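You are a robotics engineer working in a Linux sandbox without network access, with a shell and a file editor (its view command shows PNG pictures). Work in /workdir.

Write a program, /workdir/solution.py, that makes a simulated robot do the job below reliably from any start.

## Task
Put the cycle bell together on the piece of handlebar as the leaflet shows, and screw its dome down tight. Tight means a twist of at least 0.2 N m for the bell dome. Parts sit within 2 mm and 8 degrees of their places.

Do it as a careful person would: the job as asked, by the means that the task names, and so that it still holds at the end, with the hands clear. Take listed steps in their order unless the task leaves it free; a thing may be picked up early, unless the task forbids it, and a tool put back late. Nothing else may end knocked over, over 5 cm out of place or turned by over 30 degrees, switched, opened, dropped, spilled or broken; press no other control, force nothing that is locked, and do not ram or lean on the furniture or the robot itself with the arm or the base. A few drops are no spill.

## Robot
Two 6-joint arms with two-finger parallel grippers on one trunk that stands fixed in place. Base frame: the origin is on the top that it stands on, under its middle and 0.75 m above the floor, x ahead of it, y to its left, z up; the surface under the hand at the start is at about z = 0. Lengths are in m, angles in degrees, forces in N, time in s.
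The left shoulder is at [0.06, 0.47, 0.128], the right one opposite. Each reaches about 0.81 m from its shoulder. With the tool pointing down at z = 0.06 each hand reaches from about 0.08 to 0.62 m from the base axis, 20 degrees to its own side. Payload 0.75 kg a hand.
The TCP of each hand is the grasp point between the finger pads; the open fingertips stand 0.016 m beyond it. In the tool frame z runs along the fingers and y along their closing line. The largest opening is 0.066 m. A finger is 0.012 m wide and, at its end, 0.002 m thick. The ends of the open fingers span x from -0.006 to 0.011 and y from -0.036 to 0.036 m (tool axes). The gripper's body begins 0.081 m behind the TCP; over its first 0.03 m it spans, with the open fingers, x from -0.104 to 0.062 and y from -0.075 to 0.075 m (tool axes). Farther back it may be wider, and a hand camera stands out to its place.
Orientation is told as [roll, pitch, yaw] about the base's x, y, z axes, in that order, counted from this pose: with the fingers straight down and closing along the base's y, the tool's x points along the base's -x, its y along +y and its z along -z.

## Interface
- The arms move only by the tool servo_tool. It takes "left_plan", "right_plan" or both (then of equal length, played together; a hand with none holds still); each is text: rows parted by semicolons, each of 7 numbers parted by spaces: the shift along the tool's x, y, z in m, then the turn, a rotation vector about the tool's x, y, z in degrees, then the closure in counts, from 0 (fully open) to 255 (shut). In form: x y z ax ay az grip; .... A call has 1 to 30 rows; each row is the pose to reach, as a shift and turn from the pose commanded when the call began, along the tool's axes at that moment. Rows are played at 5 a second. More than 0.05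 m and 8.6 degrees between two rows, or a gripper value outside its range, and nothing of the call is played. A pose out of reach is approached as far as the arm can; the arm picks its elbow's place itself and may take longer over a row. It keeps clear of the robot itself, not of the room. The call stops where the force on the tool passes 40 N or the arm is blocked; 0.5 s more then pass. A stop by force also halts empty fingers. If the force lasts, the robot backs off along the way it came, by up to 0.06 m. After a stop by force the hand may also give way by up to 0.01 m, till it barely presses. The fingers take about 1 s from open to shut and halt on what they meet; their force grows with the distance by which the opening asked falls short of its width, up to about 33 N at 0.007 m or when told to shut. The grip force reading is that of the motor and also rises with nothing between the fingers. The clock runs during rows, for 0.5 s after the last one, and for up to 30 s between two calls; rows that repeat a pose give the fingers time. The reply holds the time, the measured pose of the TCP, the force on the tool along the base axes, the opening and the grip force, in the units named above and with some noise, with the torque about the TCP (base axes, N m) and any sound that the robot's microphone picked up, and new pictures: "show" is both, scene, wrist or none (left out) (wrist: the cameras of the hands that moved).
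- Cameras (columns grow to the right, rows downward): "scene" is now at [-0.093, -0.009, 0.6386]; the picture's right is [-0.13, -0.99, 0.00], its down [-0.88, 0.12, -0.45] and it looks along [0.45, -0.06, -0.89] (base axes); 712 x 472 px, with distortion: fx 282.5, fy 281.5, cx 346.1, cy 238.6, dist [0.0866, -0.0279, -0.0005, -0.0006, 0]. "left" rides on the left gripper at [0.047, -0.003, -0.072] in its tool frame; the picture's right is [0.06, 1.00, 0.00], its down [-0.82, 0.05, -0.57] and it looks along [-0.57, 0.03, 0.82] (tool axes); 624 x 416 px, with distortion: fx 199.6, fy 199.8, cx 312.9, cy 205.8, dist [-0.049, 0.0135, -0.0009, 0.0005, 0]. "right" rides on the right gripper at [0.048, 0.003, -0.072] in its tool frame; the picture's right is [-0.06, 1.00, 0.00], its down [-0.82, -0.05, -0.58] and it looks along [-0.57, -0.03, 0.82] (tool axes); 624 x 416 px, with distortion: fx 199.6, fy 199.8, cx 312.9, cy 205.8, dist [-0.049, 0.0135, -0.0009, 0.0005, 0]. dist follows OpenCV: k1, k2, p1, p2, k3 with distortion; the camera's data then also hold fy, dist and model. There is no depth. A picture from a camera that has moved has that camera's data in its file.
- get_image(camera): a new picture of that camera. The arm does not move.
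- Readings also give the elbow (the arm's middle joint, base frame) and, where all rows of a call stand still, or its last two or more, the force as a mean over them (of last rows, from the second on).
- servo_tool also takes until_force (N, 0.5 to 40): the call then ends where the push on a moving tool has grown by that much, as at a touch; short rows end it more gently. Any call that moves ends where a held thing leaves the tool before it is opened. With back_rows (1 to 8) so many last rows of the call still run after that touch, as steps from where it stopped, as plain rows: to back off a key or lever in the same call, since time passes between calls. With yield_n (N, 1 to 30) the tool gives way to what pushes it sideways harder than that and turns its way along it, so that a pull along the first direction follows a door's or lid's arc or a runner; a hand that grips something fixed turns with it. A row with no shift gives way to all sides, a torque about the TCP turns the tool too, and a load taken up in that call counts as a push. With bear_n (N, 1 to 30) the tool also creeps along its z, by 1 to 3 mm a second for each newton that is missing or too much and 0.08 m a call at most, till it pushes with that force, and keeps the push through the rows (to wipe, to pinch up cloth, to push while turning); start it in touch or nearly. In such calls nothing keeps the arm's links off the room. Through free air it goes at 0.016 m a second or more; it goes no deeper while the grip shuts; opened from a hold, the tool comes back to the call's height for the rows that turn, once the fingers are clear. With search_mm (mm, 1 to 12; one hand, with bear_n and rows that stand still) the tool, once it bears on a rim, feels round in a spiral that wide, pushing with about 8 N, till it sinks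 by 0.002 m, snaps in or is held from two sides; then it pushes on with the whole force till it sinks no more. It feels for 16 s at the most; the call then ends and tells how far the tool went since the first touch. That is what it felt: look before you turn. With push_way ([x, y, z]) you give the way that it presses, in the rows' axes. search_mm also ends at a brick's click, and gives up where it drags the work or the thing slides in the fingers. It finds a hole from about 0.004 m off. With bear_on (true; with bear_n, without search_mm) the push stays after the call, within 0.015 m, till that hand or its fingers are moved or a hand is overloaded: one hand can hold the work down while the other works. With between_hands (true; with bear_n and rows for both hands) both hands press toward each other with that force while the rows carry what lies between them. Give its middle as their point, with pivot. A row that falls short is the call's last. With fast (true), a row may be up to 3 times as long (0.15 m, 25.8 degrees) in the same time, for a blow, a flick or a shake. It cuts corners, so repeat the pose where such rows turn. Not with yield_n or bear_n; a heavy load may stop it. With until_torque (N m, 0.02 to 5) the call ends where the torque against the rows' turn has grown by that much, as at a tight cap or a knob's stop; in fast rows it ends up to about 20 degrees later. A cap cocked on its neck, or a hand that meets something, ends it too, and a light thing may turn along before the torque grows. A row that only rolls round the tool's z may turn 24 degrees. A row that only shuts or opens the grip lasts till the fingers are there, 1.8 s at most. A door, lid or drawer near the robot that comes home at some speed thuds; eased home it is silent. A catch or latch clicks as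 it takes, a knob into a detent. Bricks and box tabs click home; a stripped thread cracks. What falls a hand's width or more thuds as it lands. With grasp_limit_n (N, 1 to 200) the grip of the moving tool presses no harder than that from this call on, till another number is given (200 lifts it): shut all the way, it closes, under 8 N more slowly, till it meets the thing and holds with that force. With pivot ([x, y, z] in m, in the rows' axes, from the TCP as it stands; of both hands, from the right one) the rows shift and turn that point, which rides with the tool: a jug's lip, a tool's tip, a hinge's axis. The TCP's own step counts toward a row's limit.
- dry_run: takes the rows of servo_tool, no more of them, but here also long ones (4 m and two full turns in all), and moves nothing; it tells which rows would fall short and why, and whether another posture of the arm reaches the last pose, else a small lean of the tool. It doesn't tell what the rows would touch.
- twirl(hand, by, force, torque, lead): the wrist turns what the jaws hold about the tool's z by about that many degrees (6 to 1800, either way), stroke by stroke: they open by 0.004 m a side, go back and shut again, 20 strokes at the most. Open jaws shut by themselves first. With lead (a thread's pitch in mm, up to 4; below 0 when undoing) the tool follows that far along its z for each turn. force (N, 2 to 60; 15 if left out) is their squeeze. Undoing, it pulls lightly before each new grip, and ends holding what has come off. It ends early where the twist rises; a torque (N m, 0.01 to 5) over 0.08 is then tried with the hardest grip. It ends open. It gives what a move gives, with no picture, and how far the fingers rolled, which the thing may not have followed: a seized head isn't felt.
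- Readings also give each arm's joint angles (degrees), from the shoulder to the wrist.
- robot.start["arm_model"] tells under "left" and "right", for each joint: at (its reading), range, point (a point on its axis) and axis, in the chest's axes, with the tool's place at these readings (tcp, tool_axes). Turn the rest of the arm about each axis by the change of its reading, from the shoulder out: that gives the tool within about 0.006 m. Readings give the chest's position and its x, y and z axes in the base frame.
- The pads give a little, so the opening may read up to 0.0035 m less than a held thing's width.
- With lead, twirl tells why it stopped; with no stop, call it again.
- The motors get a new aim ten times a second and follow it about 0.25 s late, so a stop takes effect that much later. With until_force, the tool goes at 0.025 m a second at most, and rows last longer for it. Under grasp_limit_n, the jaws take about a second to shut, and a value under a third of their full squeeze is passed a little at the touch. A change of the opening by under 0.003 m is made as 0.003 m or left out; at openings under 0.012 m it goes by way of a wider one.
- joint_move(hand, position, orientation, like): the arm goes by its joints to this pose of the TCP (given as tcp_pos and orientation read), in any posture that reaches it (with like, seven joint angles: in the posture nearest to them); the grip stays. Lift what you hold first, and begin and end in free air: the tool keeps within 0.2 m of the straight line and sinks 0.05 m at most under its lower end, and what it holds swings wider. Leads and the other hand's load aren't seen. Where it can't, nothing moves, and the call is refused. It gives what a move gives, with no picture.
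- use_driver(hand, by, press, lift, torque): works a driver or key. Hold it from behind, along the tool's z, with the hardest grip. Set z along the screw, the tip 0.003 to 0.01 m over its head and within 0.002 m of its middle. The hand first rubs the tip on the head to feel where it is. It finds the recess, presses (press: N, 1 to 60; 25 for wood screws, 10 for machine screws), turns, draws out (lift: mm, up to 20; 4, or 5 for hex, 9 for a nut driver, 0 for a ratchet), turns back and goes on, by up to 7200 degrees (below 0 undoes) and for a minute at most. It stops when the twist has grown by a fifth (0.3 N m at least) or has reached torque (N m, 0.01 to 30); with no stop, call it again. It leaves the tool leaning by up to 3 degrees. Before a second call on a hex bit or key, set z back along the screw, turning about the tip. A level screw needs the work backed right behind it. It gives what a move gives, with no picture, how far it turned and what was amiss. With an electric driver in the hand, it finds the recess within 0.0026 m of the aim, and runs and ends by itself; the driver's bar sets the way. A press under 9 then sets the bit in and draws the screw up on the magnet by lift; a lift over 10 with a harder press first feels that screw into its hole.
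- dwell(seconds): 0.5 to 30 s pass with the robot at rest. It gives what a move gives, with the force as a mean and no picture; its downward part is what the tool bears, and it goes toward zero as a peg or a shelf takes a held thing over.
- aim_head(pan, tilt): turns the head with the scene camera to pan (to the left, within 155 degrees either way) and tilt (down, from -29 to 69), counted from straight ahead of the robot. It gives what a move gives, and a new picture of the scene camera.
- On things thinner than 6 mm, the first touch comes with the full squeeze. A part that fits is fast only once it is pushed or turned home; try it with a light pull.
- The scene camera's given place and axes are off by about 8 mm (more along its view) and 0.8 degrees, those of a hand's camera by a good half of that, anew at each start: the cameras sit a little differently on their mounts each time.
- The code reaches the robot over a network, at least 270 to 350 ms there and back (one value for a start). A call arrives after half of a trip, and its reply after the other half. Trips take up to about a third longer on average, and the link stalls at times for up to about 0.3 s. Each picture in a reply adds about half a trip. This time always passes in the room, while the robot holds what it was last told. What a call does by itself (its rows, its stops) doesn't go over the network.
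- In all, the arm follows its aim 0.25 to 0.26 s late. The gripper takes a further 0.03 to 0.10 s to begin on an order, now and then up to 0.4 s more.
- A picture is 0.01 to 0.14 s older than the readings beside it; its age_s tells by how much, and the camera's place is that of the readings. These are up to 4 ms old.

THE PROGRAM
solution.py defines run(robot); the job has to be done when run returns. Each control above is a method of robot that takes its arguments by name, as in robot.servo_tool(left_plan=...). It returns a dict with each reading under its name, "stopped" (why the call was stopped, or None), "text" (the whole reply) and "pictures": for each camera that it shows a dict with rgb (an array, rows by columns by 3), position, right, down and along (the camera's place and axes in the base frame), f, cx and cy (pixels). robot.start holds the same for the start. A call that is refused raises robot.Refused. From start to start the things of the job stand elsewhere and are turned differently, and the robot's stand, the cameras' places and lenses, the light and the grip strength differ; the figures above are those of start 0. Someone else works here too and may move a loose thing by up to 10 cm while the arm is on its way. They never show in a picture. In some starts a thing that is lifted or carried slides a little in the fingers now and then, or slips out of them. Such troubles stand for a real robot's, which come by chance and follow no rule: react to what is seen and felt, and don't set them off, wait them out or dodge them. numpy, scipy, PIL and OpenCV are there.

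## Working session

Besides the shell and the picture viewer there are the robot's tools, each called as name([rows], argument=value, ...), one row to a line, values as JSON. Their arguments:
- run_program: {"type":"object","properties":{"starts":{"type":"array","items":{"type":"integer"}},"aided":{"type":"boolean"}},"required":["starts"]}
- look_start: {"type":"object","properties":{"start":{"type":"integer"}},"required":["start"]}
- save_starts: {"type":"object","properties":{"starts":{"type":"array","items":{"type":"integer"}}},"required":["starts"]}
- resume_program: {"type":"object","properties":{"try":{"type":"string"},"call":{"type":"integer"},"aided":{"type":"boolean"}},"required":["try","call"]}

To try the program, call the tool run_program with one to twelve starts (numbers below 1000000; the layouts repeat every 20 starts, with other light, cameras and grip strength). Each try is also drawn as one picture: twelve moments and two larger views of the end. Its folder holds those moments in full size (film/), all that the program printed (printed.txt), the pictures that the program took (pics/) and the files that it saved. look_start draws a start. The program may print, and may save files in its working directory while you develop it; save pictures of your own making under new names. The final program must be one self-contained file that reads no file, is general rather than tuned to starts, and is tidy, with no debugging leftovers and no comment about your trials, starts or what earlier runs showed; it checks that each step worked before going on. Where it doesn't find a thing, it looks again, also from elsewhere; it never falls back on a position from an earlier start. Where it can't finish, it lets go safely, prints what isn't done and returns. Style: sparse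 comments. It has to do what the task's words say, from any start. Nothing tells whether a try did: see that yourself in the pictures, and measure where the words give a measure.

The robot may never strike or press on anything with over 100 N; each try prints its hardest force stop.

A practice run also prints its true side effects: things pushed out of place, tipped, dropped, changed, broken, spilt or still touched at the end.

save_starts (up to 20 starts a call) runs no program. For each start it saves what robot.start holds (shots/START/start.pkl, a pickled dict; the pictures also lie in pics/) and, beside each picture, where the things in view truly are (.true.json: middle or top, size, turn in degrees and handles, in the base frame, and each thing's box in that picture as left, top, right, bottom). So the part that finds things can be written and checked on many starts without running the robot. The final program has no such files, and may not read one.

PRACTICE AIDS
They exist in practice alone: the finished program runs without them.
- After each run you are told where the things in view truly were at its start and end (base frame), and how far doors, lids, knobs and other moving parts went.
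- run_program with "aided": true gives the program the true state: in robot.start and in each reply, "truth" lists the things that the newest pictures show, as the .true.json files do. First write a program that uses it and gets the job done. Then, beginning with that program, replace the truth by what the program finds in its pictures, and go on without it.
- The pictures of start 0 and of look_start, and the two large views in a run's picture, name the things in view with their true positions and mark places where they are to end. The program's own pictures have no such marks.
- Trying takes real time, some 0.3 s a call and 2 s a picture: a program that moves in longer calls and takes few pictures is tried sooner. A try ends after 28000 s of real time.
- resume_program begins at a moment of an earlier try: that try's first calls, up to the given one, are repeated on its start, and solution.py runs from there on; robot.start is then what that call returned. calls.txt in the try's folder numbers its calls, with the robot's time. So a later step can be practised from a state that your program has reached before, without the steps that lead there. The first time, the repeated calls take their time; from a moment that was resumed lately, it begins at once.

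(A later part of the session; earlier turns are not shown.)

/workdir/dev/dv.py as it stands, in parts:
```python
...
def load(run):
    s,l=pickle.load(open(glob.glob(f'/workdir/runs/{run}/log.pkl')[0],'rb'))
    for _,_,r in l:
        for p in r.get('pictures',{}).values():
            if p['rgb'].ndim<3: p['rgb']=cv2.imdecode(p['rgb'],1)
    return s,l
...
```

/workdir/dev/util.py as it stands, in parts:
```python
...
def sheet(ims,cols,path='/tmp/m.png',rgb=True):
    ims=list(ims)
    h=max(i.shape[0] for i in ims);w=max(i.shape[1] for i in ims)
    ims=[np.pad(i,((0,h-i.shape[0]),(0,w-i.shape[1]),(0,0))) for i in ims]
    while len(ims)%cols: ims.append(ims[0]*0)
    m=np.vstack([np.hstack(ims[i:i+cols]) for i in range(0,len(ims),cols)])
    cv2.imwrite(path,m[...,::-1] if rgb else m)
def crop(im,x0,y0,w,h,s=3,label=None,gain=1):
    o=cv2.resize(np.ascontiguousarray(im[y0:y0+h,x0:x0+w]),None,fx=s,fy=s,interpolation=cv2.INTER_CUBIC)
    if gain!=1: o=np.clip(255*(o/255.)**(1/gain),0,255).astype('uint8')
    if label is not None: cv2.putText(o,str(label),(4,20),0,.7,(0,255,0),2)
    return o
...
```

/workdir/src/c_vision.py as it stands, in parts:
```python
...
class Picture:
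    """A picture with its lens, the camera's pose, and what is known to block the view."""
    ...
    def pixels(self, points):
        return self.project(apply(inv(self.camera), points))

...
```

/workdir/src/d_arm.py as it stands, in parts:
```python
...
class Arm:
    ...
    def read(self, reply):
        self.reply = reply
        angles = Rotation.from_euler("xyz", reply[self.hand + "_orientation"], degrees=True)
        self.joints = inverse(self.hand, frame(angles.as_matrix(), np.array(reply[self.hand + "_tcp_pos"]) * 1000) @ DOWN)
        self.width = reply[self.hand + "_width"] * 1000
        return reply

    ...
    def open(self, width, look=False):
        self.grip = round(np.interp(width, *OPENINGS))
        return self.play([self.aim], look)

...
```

```bash
cd /workdir; cat runs/01[12]*/notes.txt | cut -c1-100 | paste - - ; cat > /tmp/a.py <<'E'
exec(open('/workdir/dev/dv.py').read())
T=[]
for k in range(20,40):
    s,l=load(f'01[12]_start{k}'); p=Picture([r for n,a,r in l if n=='aim_head'][0]['pictures']['scene'])
    X,Y=np.meshgrid(np.arange(660,-60,-2.),np.arange(440,-440,-2.),indexing='ij')
    uv=p.pixels(np.stack([X,Y,0*X+5],-1)).astype('float32')
    T.append(crop(np.clip(cv2.remap(p.rgb,uv,None,cv2.INTER_CUBIC),0,255).astype('uint8'),0,0,440,360,1,k))
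sheet(T,5)
E
python3 /tmp/a.py
```

```text
[6] left [ 0.43 -2.09  2.07  0.06 -0.06 -0.16]	[9] right [ 1.35  0.13 -2.33  0.36 -0.13 -0.23]
[6] left [-2.13 -0.01 -0.8   0.26  0.52 -0.1 ]	[9] right [-2.67 -2.32 -4.71  0.12 -0.46 -0.13]
[6] left [ 1.8   4.34  6.77 -0.27  0.12  0.03]	[9] right [-0.98  2.13 -0.12  0.13 -0.24  0.02]
[6] left [-2.17  0.59 -5.35 -0.29  0.54  0.11]	[9] right [-0.73  1.23  3.46  0.5   0.06 -0.19]
[6] left [-2.44 -0.49 -2.07 -0.14  0.   -0.01]	[9] right [ 3.28 -2.76  3.02  0.22 -0.44  0.34]
[6] left [-2.92 -1.87  3.53 -0.09 -0.03  0.29]	[9] right [ 0.58  2.46 -0.28  0.09 -0.3   0.21]
[6] left [-0.25 -1.55 -5.46  0.35  0.11  0.19]	[9] right [ 1.95  0.06  3.43 -0.17 -0.14  0.44]
[6] left [-1.12 -0.36 -0.33  0.12  0.11 -0.3 ]	[9] right [ -0.59   3.28 -10.49   0.08  -0.03  -0.04]
[6] left [-2.87  0.79 -3.08 -0.11  0.07  0.32]	[9] right [ 2.42  5.83  1.97  0.21 -0.17  0.22]
[6] left [-0.61  4.54  7.17 -0.16  0.17 -0.65]	[9] right [-1.37  0.01 -1.08  0.12 -0.44 -0.03]
[6] left [ 2.04  1.12 -2.21  0.12  0.28 -0.28]	[9] right [-0.29 -0.45  2.93 -0.02 -0.07  0.02]
[6] left [-4.7  -0.16  2.31  0.05  0.29 -0.11]	[9] right [ 3.68 -5.86  2.48 -0.02  0.13  0.25]
[6] left [-0.14 -2.2   1.92  0.44 -0.    0.34]	[9] right [ 0.53  1.05 -2.36  0.31 -0.29  0.34]
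[6] left [-7.6   2.42  4.92  0.28 -0.1  -0.16]	[9] right [-2.01  2.8   6.88  0.1  -0.2   0.  ]
[6] left [ 2.26 -2.79 -1.8  -0.06  0.03 -0.52]	[9] right [-4.87  1.4  -4.91 -0.05  0.15 -0.18]
[6] left [-3.41 -1.2   6.48 -0.25 -0.01 -0.32]	[9] right [3.97 3.96 2.02 0.06 0.29 0.15]
[6] left [-0.4  -0.9  -5.77  0.    0.03  0.14]	[9] right [-0.57 -0.83 -3.37  0.27  0.13  0.29]
[6] left [-1.07 -2.31  8.47  0.15  0.37 -0.22]	[9] right [0.33 5.92 1.61 0.09 0.04 0.23]
[6] left [-1.86 -2.24  2.53 -0.25 -0.02 -0.5 ]	[9] right [ 3.12  0.83 -6.27 -0.07  0.08  0.41]
[6] left [ 1.12 -0.07 -1.53  0.31  0.12  0.36]	[9] right [ 2.32  5.2  -4.73 -0.42 -0.06  0.46]
```

View /tmp/m.png

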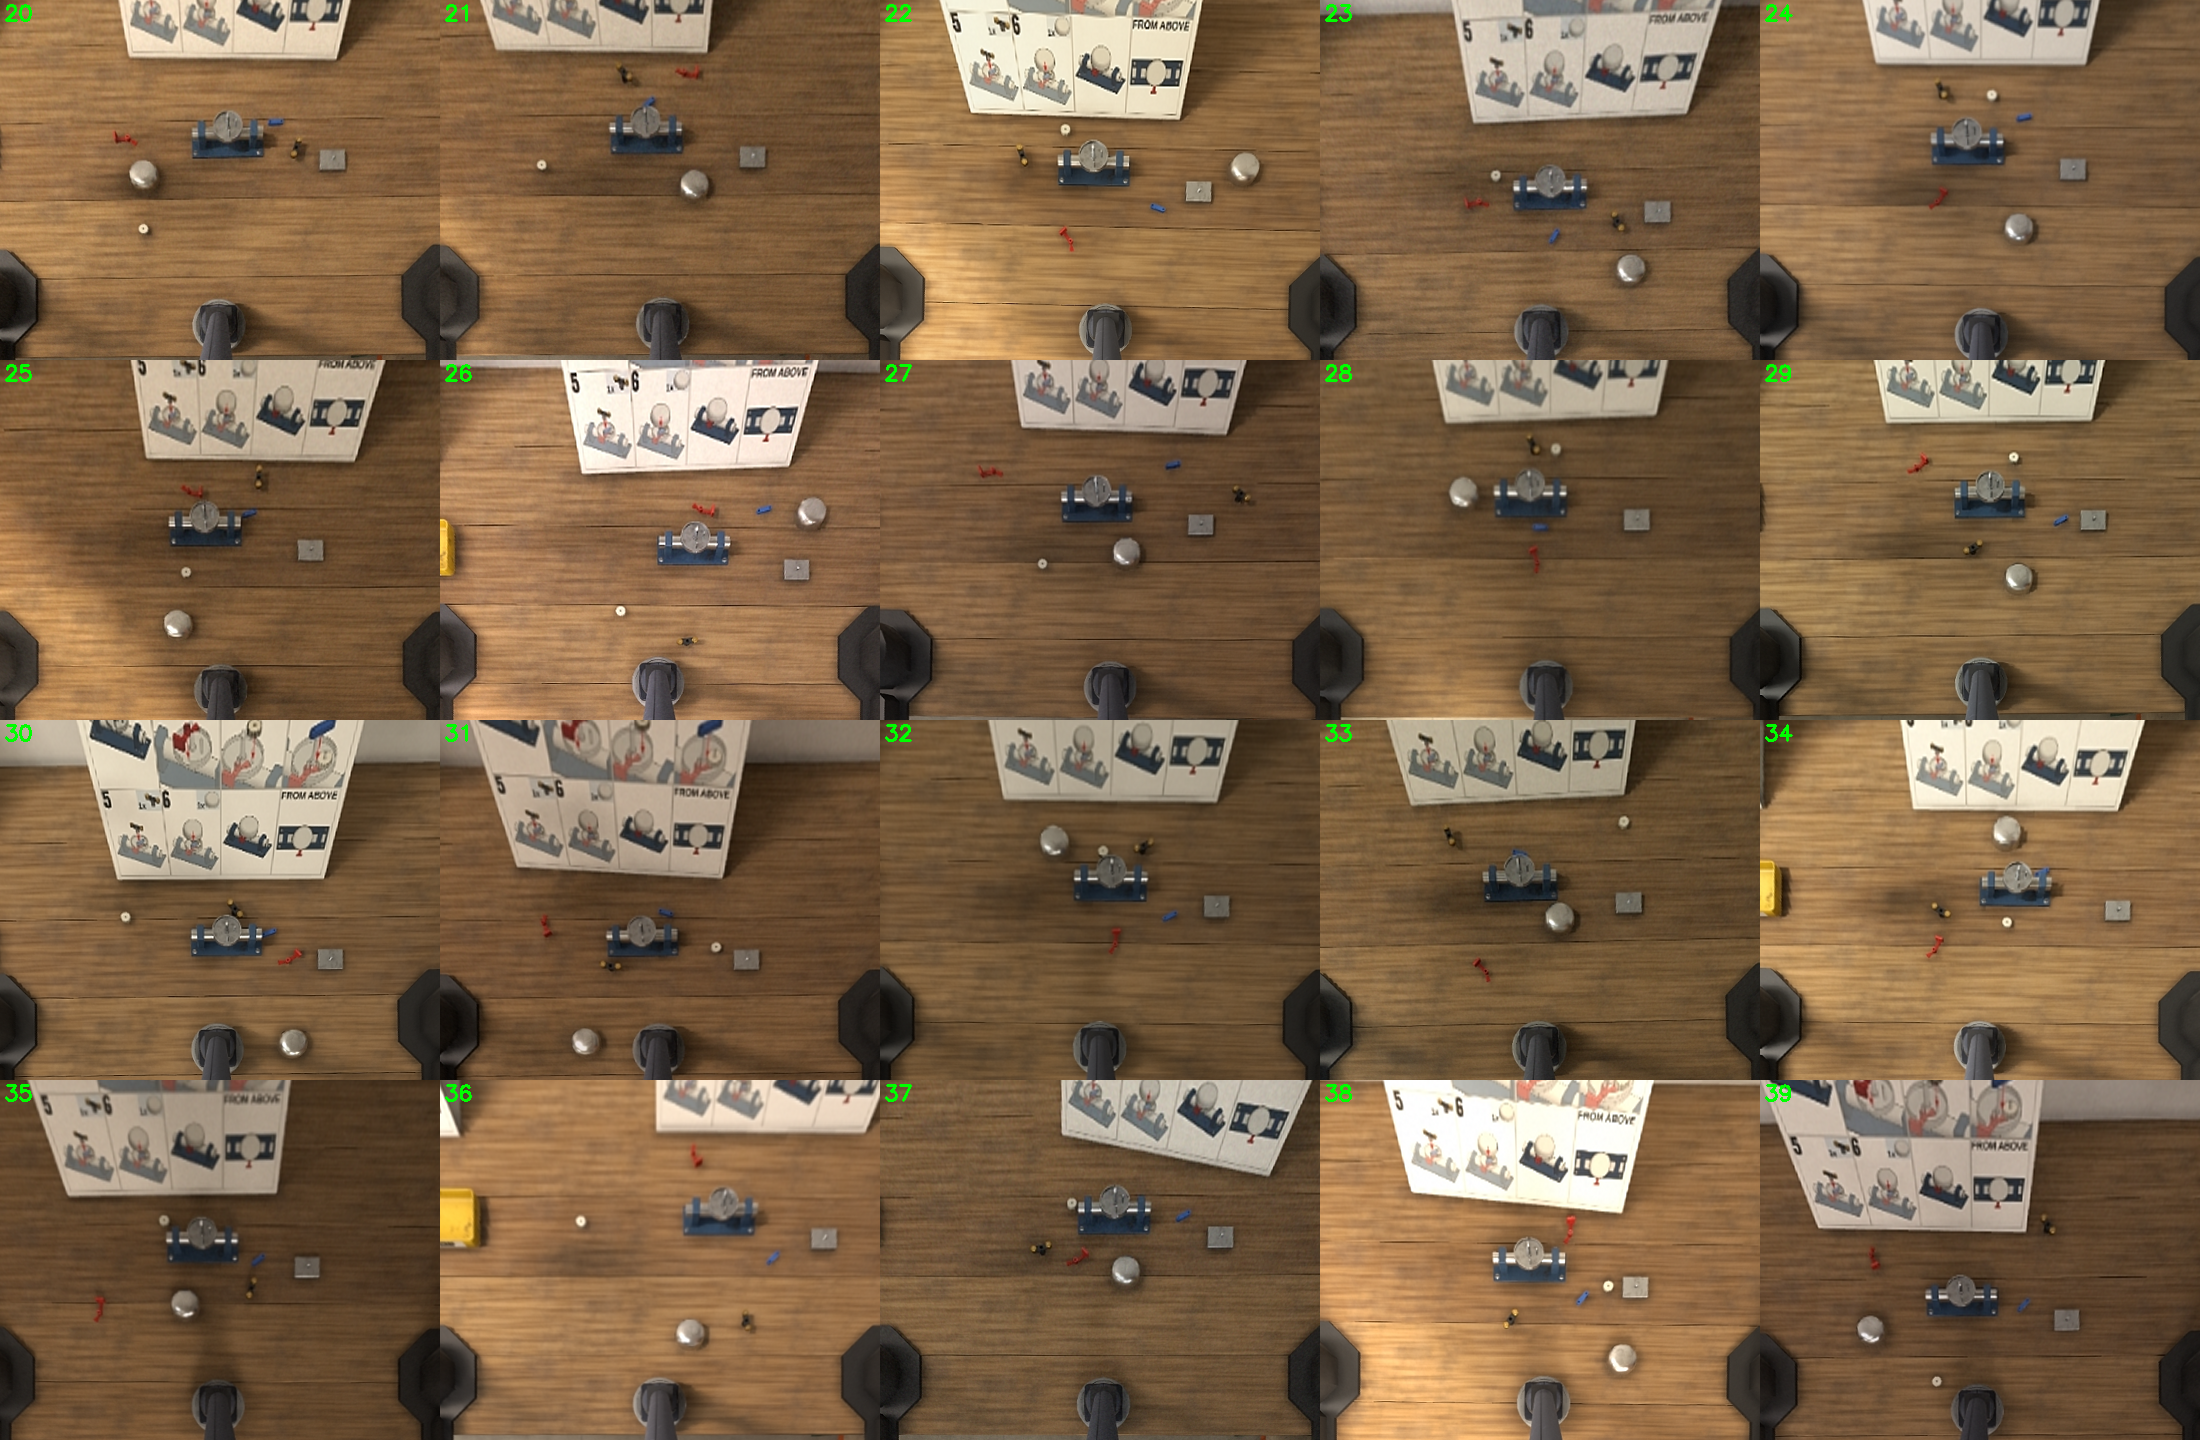

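```bash
cd /workdir && ls -la . src dev runs | head -100 && cat src/a_base.py src/b_shapes.py
```

```text
.:
total 64
drwxr-xr-x  8 agent agent  4096 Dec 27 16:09 .
drwxr-xr-x 22 root  root   4096 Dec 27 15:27 ..
drwxr-xr-x  2 agent agent  4096 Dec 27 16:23 dev
drwxr-xr-x  2 agent agent  4096 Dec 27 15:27 pics
drwxr-xr-x 35 agent agent  4096 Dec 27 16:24 runs
drwxr-xr-x 22 agent agent  4096 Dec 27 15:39 shots
-rw-r--r--  1 agent agent 29959 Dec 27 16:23 solution.py
drwxr-xr-x  2 agent agent  4096 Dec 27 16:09 src
drwxr-xr-x  3 agent agent  4096 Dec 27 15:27 start0

dev:
total 108
drwxr-xr-x 2 agent agent  4096 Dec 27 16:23 .
drwxr-xr-x 8 agent agent  4096 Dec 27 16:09 ..
-rw-r--r-- 1 agent agent  1667 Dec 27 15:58 ba.py
-rw-r--r-- 1 agent agent 10537 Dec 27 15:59 core.py
-rw-r--r-- 1 agent agent  1903 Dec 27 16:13 dv.py
-rw-r--r-- 1 agent agent  1457 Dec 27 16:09 exp1.py
-rw-r--r-- 1 agent agent  1223 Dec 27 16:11 exp2.py
-rw-r--r-- 1 agent agent  4828 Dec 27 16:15 exp3.py
-rw-r--r-- 1 agent agent  1358 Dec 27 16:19 exp4.py
-rw-r--r-- 1 agent agent   265 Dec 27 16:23 exp5.py
-rw-r--r-- 1 agent agent  2443 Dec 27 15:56 fingers.pkl
-rw-r--r-- 1 agent agent  3858 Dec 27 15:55 fingers.py
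-rw-r--r-- 1 agent agent 11058 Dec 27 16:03 gba.pkl
-rw-r--r-- 1 agent agent  4091 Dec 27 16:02 gba.py
-rw-r--r-- 1 agent agent  1319 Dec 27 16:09 hook.py
-rw-r--r-- 1 agent agent   848 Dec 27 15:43 kin.py
-rw-r--r-- 1 agent agent  2954 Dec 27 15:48 lib0.py
-rw-r--r-- 1 agent agent  2350 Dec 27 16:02 parts.py
-rw-r--r-- 1 agent agent  6053 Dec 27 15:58 stand.pkl
-rw-r--r-- 1 agent agent  2423 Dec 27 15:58 stand.py
-rw-r--r-- 1 agent agent  1359 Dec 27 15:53 util.py

runs:
total 140
drwxr-xr-x 35 agent agent 4096 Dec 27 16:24 .
drwxr-xr-x  8 agent agent 4096 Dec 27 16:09 ..
drwxr-xr-x  3 agent agent 4096 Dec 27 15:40 002_start1
drwxr-xr-x  4 agent agent 4096 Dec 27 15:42 003_start0
drwxr-xr-x  4 agent agent 4096 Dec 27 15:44 004_start19
drwxr-xr-x  4 agent agent 4096 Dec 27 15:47 005_start0
drwxr-xr-x  4 agent agent 4096 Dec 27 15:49 006_start17
drwxr-xr-x  4 agent agent 4096 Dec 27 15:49 006_start18
drwxr-xr-x  4 agent agent 4096 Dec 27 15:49 006_start8
drwxr-xr-x  4 agent agent 4096 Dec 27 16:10 007_start0
drwxr-xr-x  4 agent agent 4096 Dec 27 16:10 007_start18
drwxr-xr-x  4 agent agent 4096 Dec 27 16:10 007_start8
drwxr-xr-x  4 agent agent 4096 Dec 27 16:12 008_start18
drwxr-xr-x  4 agent agent 4096 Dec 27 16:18 009_start18
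drwxr-xr-x  4 agent agent 4096 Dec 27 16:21 010_start18
drwxr-xr-x  4 agent agent 4096 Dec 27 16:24 011_start20
drwxr-xr-x  4 agent agent 4096 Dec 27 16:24 011_start21
drwxr-xr-x  4 agent agent 4096 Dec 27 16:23 011_start22
drwxr-xr-x  4 agent agent 4096 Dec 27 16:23 011_start23
drwxr-xr-x  4 agent agent 4096 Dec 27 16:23 011_start24
drwxr-xr-x  4 agent agent 4096 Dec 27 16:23 011_start25
drwxr-xr-x  4 agent agent 4096 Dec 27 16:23 011_start26
drwxr-xr-x  4 agent agent 4096 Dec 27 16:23 011_start27
drwxr-xr-x  4 agent agent 4096 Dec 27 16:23 011_start28
drwxr-xr-x  4 agent agent 4096 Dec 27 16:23 011_start29
drwxr-xr-x  4 agent agent 4096 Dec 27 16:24 012_start30
drwxr-xr-x  4 agent agent 4096 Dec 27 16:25 012_start31
drwxr-xr-x  4 agent agent 4096 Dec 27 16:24 012_start32
drwxr-xr-x  4 agent agent 4096 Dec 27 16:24 012_start33
drwxr-xr-x  4 agent agent 4096 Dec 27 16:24 012_start34
drwxr-xr-x  4 agent agent 4096 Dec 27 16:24 012_start35
drwxr-xr-x  4 agent agent 4096 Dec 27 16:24 012_start36
drwxr-xr-x  4 agent agent 4096 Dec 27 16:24 012_start37
drwxr-xr-x  4 agent agent 4096 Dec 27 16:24 012_start38
drwxr-xr-x  4 agent agent 4096 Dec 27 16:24 012_start39

src:
total 40
drwxr-xr-x 2 agent agent  4096 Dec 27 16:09 .
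drwxr-xr-x 8 agent agent  4096 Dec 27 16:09 ..
-rw-r--r-- 1 agent agent  3001 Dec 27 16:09 a_base.py
-rw-r--r-- 1 agent agent 10760 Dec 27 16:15 b_shapes.py
-rw-r--r-- 1 agent agent  7231 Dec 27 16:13 c_vision.py
-rw-r--r-- 1 agent agent  7383 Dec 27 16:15 d_arm.py
"""Assembles the cycle bell. Lengths are in mm and angles in degrees; poses are 4 x 4 matrices."""
from collections import namedtuple
from functools import lru_cache

import cv2
import numpy as np
from scipy.optimize import least_squares
from scipy.spatial.transform import Rotation


# ---------------------------------------------------------------- poses and kinematics

def frame(rotation=None, place=(0, 0, 0)):
    pose = np.eye(4)
    if rotation is not None:
        pose[:3, :3] = rotation
    pose[:3, 3] = place
    return pose


def inv(pose):
    return frame(pose[:3, :3].T, -pose[:3, :3].T @ pose[:3, 3])


def turn(x=0., y=0., z=0.):
    return cv2.Rodrigues(np.radians(np.array([x, y, z], float)))[0]


def twist(v):
    return frame(turn(*v[3:]), v[:3])


def untwist(pose):
    return np.r_[pose[:3, 3], Rotation.from_matrix(pose[:3, :3]).as_rotvec(degrees=True)]


def at(x=0., y=0., z=0., yaw=0.):
    return frame(turn(z=yaw), (x, y, z))


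def raised(pose, by):
    return at(z=by) @ pose


def apply(pose, points):
    return np.asarray(points, float) @ pose[:3, :3].T + pose[:3, 3]


def unit(v):
    return v / np.maximum(np.linalg.norm(v, axis=-1, keepdims=True), 1e-12)


def wrap(angle, period=360):
    return (angle + period / 2) % period - period / 2


def yaw_of(pose):
    return np.degrees(np.arctan2(pose[1, 0] - pose[0, 1], pose[0, 0] + pose[1, 1]))


def tilt_of(pose):
    return np.degrees(np.arccos(np.clip(pose[2, 2], -1, 1)))


def gap(a, b):
    return np.linalg.norm(a[:2, 3] - b[:2, 3])


DOWN = frame(np.diag([-1., 1., -1.]))
SIDE = {"left": 1, "right": -1}
UPPER_ARM = np.array([59.5, 0, 300])
FOREARM, HAND = 300., 200.
JOINT_LOW = np.array([-170, -70, 27, -150, 14, -168])
JOINT_HIGH = np.array([170, 68, 165, 150, 121, 168])


def shoulder(hand):
    return np.array([60, 470 * SIDE[hand], 128.])


def forward(hand, q):
    upper = turn(z=q[0]) @ turn(y=q[1])
    fore = upper @ turn(y=q[2])
    tool = fore @ turn(z=q[3]) @ turn(y=q[4]) @ turn(z=q[5])
    return frame(tool, shoulder(hand) + upper @ UPPER_ARM + FOREARM * fore[:, 2] + HAND * tool[:, 2])


def inverse(hand, pose):
    """Joint angles for a tool pose; out of reach, those of the stretched arm."""
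    wrist = pose[:3, 3] - HAND * pose[:3, 2] - shoulder(hand)
    upper, kink = np.linalg.norm(UPPER_ARM), np.arctan2(UPPER_ARM[0], UPPER_ARM[2])
    bend = np.arccos(np.clip((wrist @ wrist - upper ** 2 - FOREARM ** 2) / (2 * upper * FOREARM), -1, 1))
    lift = np.arctan2(np.hypot(*wrist[:2]), wrist[2]) - np.arctan2(FOREARM * np.sin(bend), upper + FOREARM * np.cos(bend))
    q = np.degrees([np.arctan2(wrist[1], wrist[0]), lift - kink, bend + kink])
    m = (turn(z=q[0]) @ turn(y=q[1] + q[2])).T @ pose[:3, :3]
    return np.r_[q, np.degrees([np.arctan2(m[1, 2], m[0, 2]), np.arccos(np.clip(m[2, 2], -1, 1)), np.arctan2(m[2, 1], -m[2, 0])])]


def slack(q):
    """How far the joints are from their nearest limit."""
    return min((q - JOINT_LOW).min(), (JOINT_HIGH - q).min())


# ---------------------------------------------------------------- shapes

# Colour cues: weights on red, green and blue that rise from outside an edge to inside it.
DARK = np.array([-1, -1, -1.]) / 3
BLUE = np.array([-1, 0, 1.])
RED = np.array([.8, -.96, 0])
PALE = np.array([0, .2, .8])
BRASS = np.array([.48, .4, -.88])
ALONG_Y = np.array([[1., 0, 0], [0, 0, -1], [0, 1, 0]])
OUTLINE, FACE, ALWAYS = 0, 1, 2


def circle(r, x=0., y=0., n=24, start=0, end=360):
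    a = np.radians(np.linspace(start, end, n, endpoint=end - start < 360))
    return np.c_[x + r * np.cos(a), y + r * np.sin(a)]


def box(x0, x1, y0, y1):
    return np.array([[x0, y0], [x1, y0], [x1, y1], [x0, y1]], float)


def stadium(half, r):
    return np.r_[circle(r, half, 0, 9, -90, 90), circle(r, -half, 0, 9, 90, 270)]


class Shape:
    """Convex prisms that fill space, and samples of the edges by which a camera knows them."""

    def __init__(self, step=1.):
        self.step, self.solids, self.rows = step, [], []

    def line(self, a, b, out1, out2, cue, weight=1., signed=True, kind=OUTLINE, owner=-1):
        length = np.linalg.norm(b - a)
        n = max(1, round(length / self.step))
        for t in (np.arange(n) + .5) / n:
            self.rows.append(np.r_[a + t * (b - a), (b - a) / length, out1, out2, cue,
                                   weight * min(1, length / n / self.step), signed, kind, owner])

    def prism(self, polygon, z0, z1, cue=None, axes=np.eye(3), ends=(0, 1), **style):
        sides = np.roll(polygon, -1, 0) - polygon
        out = np.c_[unit(np.c_[sides[:, 1], -sides[:, 0]]), np.zeros(len(sides))] @ axes.T
        low, high = [np.c_[polygon, np.full(len(sides), z)] @ axes.T for z in (z0, z1)]
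        up = axes[:, 2]
        self.solids.append((np.r_[out, [up, -up]], np.r_[(out * low).sum(1), z1, -z0], np.r_[low, high]))
        if cue is None:
            return
        style["owner"] = len(self.solids) - 1
        for i in range(len(sides)):
            self.line(low[i], high[i], out[i], out[i - 1], cue, **style)
            for end in ends:
                rim = (low, high)[end]
                self.line(rim[i - 1], rim[i], out[i - 1], (-up, up)[end], cue, **style)

    def ring(self, polygon, z, cue, closed=True, facing=1, **style):
        points = np.c_[polygon, np.full(len(polygon), z)]
        for i in range(0 if closed else 1, len(points)):
            a, b = points[i - 1], points[i]
            self.line(a, b, unit(np.cross(b - a, [0, 0, 1])), [0, 0, facing], cue, kind=FACE, **style)

    def done(self):
        rows = np.array(self.rows)
        self.points, self.along, self.out1, self.out2, self.cue = [rows[:, i:i + 3] for i in range(0, 15, 3)]
        self.weight, self.signed, self.kind, self.owner = rows[:, 15:].T
        self.corners = np.concatenate([s[2] for s in self.solids] or [self.points])
        return self

    def moved(self, pose):
        self.points = apply(pose, self.points)
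        self.along, self.out1, self.out2 = [v @ pose[:3, :3].T for v in (self.along, self.out1, self.out2)]
        return self

    def distance(self, points):
        return np.min([(points @ out.T - level).max(1) for out, level, _ in self.solids], 0)

    def hides(self, eye, points, owner=None, shrink=.3):
        hidden = np.zeros(len(points), bool)
        for i, (out, level, _) in enumerate(self.solids):
            rate = (points - eye) @ out.T
            rate[abs(rate) < 1e-9] = 1e-9
            t = (level - shrink - out @ eye) / rate
            crossed = np.where(rate < 0, t, 0).max(1) < np.minimum(np.where(rate > 0, t, 1).min(1), 1)
            hidden |= crossed if owner is None else crossed & (owner != i)
        return hidden

    def visible(self, eye):
        """Indices of the edge samples seen from eye, with their directions along and outward across the view."""
        view = eye - self.points
        faces1, faces2 = (view * self.out1).sum(1) > 0, (view * self.out2).sum(1) > 0
        i = np.flatnonzero(np.where(self.kind == OUTLINE, faces1 != faces2, faces2 | (self.kind == ALWAYS)))
        i = i[~self.hides(eye, self.points[i], self.owner[i])]
        out = self.out1[i] + self.out2[i] * (self.kind[i, None] == OUTLINE)
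        across = unit(np.cross(self.along[i], view[i]))
        return i, self.along[i], across * np.sign((across * out).sum(1))[:, None]


class Dome(Shape):
    """A smooth convex body of revolution, known by its silhouette alone."""

    def __init__(self, radius=29.3, skirt=10., height=29., power=2.35):
        super().__init__()
        a = np.linspace(0, np.pi / 2, 30)
        profile = [(radius, 0.)] + list(zip(radius * np.cos(a) ** (2 / power), skirt + (height - skirt) * np.sin(a) ** (2 / power)))
        self.points = self.corners = np.concatenate([np.c_[circle(r, n=120), np.full(120, z)] for r, z in profile])
        self.weight, self.signed = np.ones(len(self.points)), np.zeros(len(self.points))
        self.cue = np.tile(-2 * DARK, (len(self.points), 1))
        for r, z0, z1 in ((radius, 0, 19), (24, 19, 25), (15, 25, height)):
            self.prism(circle(r), z0, z1)

    def visible(self, eye):
        axis = unit(np.array([0, 0, 14]) - eye)
        u = unit(np.cross(axis, [.6, .8, 0]))
        across = circle(1, n=120) @ [u, np.cross(axis, u)]
        view = self.points - eye
        return (across @ (view / (view @ axis)[:, None]).T).argmax(1), np.cross(axis, across), across


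FRONT_PIN, SIDE_PIN = (-19., -2.), (0., -15.)
FLOOR, RIM, PIN_TOP, POST_TOP = 44., 50.2, 61., 78.


def stand_shape():
    s = Shape(2.)
    s.prism(box(-28, 28, -72, 72), 0, 3.8, BLUE)
    for y in (43.4, -56.8):
        s.prism(box(-14.6, 14.6, 3.8, 42.2), y, y + 13.4, BLUE, ALONG_Y, weight=.3)
    s.prism(circle(11, 0, 29.2), -68, 68, PALE, ALONG_Y, weight=.2, signed=False)
    s.prism(circle(27.5, n=48), 41.3, FLOOR, PALE, ends=(0,), weight=.3, signed=False)
    s.ring(circle(27.55, n=44, start=-160, end=160), RIM, PALE, closed=False, signed=False)
    s.ring(circle(26, n=44, start=-160, end=160), RIM, DARK, closed=False, weight=.4)
    for x in (-20, 20):
        for y in (-64, 64):
            s.ring(circle(4.6, x, y, 12), 5, -BLUE)
    s.prism(circle(3, n=8), FLOOR, POST_TOP)
    for pin in (FRONT_PIN, SIDE_PIN):
        s.prism(circle(1.5, *pin, 6), FLOOR, PIN_TOP)
    return s.done()


def lever_shape():
    s = Shape()
    s.prism(circle(4.36), 0, 9.3, RED)
    s.prism(box(-22.4, -2.6, -3.45, 3.45), .2, 2.4, RED)
    pad = [[-25.5, -8.1], [-23.4, -8.1], [-22.4, -7.1], [-22.4, 7.1], [-23.4, 8.1], [-25.5, 8.1], [-26.5, 7.1], [-26.5, -7.1]]
    s.prism(np.array(pad), .5, 14, RED, weight=.6)
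    sector = np.r_[[[3, -.8]], circle(18.1, n=4, start=-14, end=14), [[3, .8]]]
    s.prism(sector @ turn(z=-28.5)[:2, :2].T, 0, 2.4, RED)
    s.ring(circle(1.95, n=10), 9.3, DARK, weight=2)
    return s.done()


def gear_shape():
    s = Shape()
    s.prism(circle(9.4, n=36), 3.6, 9.8, PALE)
    s.prism(circle(4.5, n=12), 0, 3.6)
    s.ring(circle(1.86, n=10), 9.8, DARK, weight=3)
    return s.done()


def bridge_shape():
    s = Shape()
    s.prism(stadium(11.45, 4), 0, 6.3, BLUE)
    for x in (-11.5, 11.5):
        s.ring(circle(1.85, x, 0, 10), 6.3, DARK, weight=2)
    return s.done()


def striker_shape():
    s = Shape()
    s.prism(circle(5.75), 0, 15.2, DARK, weight=.3)
    s.prism(stadium(15, 5.6), 15.2, 18, .3 * DARK - .7 * BRASS)
    s.ring(circle(3.25, n=16), 18, DARK, weight=2)
    for x in (-15, 15):
        s.prism(circle(5.15, x), 18, 21.7, BRASS)
        s.ring(circle(1.67, x, 0, 8), 22.2, -BRASS)
    return s.done()


# Corners of a finger in the tool frame, with y counted from the inner face of its tip.
FINGER = np.array([[17.04, 21.64, -29.53], [8.42, 2.65, 13.85], [8.41, .04, 15.78], [-1.76, -.08, 15.58],
                   [-16.89, 4.16, -25.75], [-25, 6.42, -47.99], [-19.63, 7.96, -58.4], [-19.41, 7.86, -62.86]])
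TIP = np.array([3.3, 0, 15.7])


def finger_corners(width, side):
    return (FINGER + [0, width / 2, 0]) * [1, side, 1]


def finger_shape(width):
    s = Shape()
    for side in (-1, 1):
        corners = finger_corners(width, side)
        for i, out in ((0, (1, .5, .3)), (2, (0, -1, 1)), (3, (-1, -1, 0)), (4, (-1, -1, 0)), (6, (-1, -1, 0))):
            s.line(corners[i], corners[i + 1], np.array(out) * [1, side, 1], np.zeros(3), DARK, kind=ALWAYS)
    return s.done()


@lru_cache(None)
def gripper_points(width):
    """Points on the gripper's surface, the closer together the nearer the fingertips."""
    def slab(z, x0, x1, y0, y1, step):
        xs, ys = [np.linspace(a, b, int((b - a) / step) + 2) for a, b in ((x0, x1), (y0, y1))]
        return [(x, y, z) for x in xs for y in ys if x in (x0, x1) or y in (y0, y1)]

    sections = np.array([[-81, -26, 26, 8, 40], [-29.5, -18, 17, 4, 21.6], [15.7, -1.8, 8.4, 0, 2.2]])
    finger = []
    for z in (15.7, 13, 10, 6, 2, -3, -8, -14, -20, -30, -42, -55, -68):
        finger += slab(z, *[np.interp(z, sections[:, 0], c) for c in sections.T[1:]], 3.5 if z > -25 else 12)
    finger = np.array(finger) + [0, width / 2, 0]
    body = [(x, y, -81) for x in np.linspace(-104, 62, 12) for y in np.linspace(-75, 75, 11)]
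    body += slab(-111, -104, 62, -75, 75, 30) + slab(-150, -104, 62, -50, 50, 40) + slab(-66, 36, 64, -18, 18, 12)
    return np.r_[finger, finger * [1, -1, 1], body]


def block(polygon, z0, z1, axes=np.eye(3)):
    s = Shape()
    s.prism(polygon, z0, z1, DARK, axes)
    return s.done()


STAND = stand_shape()
MAST = block(circle(55, n=12), 0, 700)
# The leaflet leans back from its front edge, which runs along y through the origin.
LEAFLET = block(np.array([[0, 0], [200, 0], [155, 268]]), -215, 215, ALONG_Y)

# goal: pose on the stand; period: turn after which the part looks the same (0: round);
# entry: height above the goal at which it meets its pin; depth: the fingertips' height on it;
# width: its size between the fingers; turns: the tool's yaws on it, at the goal, with their costs.
Part = namedtuple("Part", "name shape goal period entry depth width turns")
LEVER = Part("thumb lever", lever_shape(), at(*FRONT_PIN, FLOOR), 360, 17, 4.5, 8.7,
             [(a + b, abs(b) / 10 + a / 180) for a in (0, 180) for b in (-30, -15, 0, 15, 30)])
GEAR = Part("gear wheel", gear_shape(), at(*SIDE_PIN, FLOOR), 0, 17, 5, 17,
            [(a + b, abs(b) / 10 + (a < 0)) for a in (90, -90) for b in (-30, -15, 0, 15, 30)])
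BRIDGE = Part("gear bridge", bridge_shape(), at(-9.5, -8.5, 54, -34.4), 180, 7, 1.5, 31, [(90, 0), (-90, 1)])
STRIKER = Part("striker", striker_shape(), at(0, 0, 47.5, 90), 180, 30.5, 13, 11, [(0, 0), (180, 0)])
DOME = Part("dome", Dome(), at(0, 0, 52), 0, 8, 5, 58, [(a, 0) for a in range(-180, 180, 30)])
PARTS = LEVER, GEAR, BRIDGE, STRIKER, DOME
```

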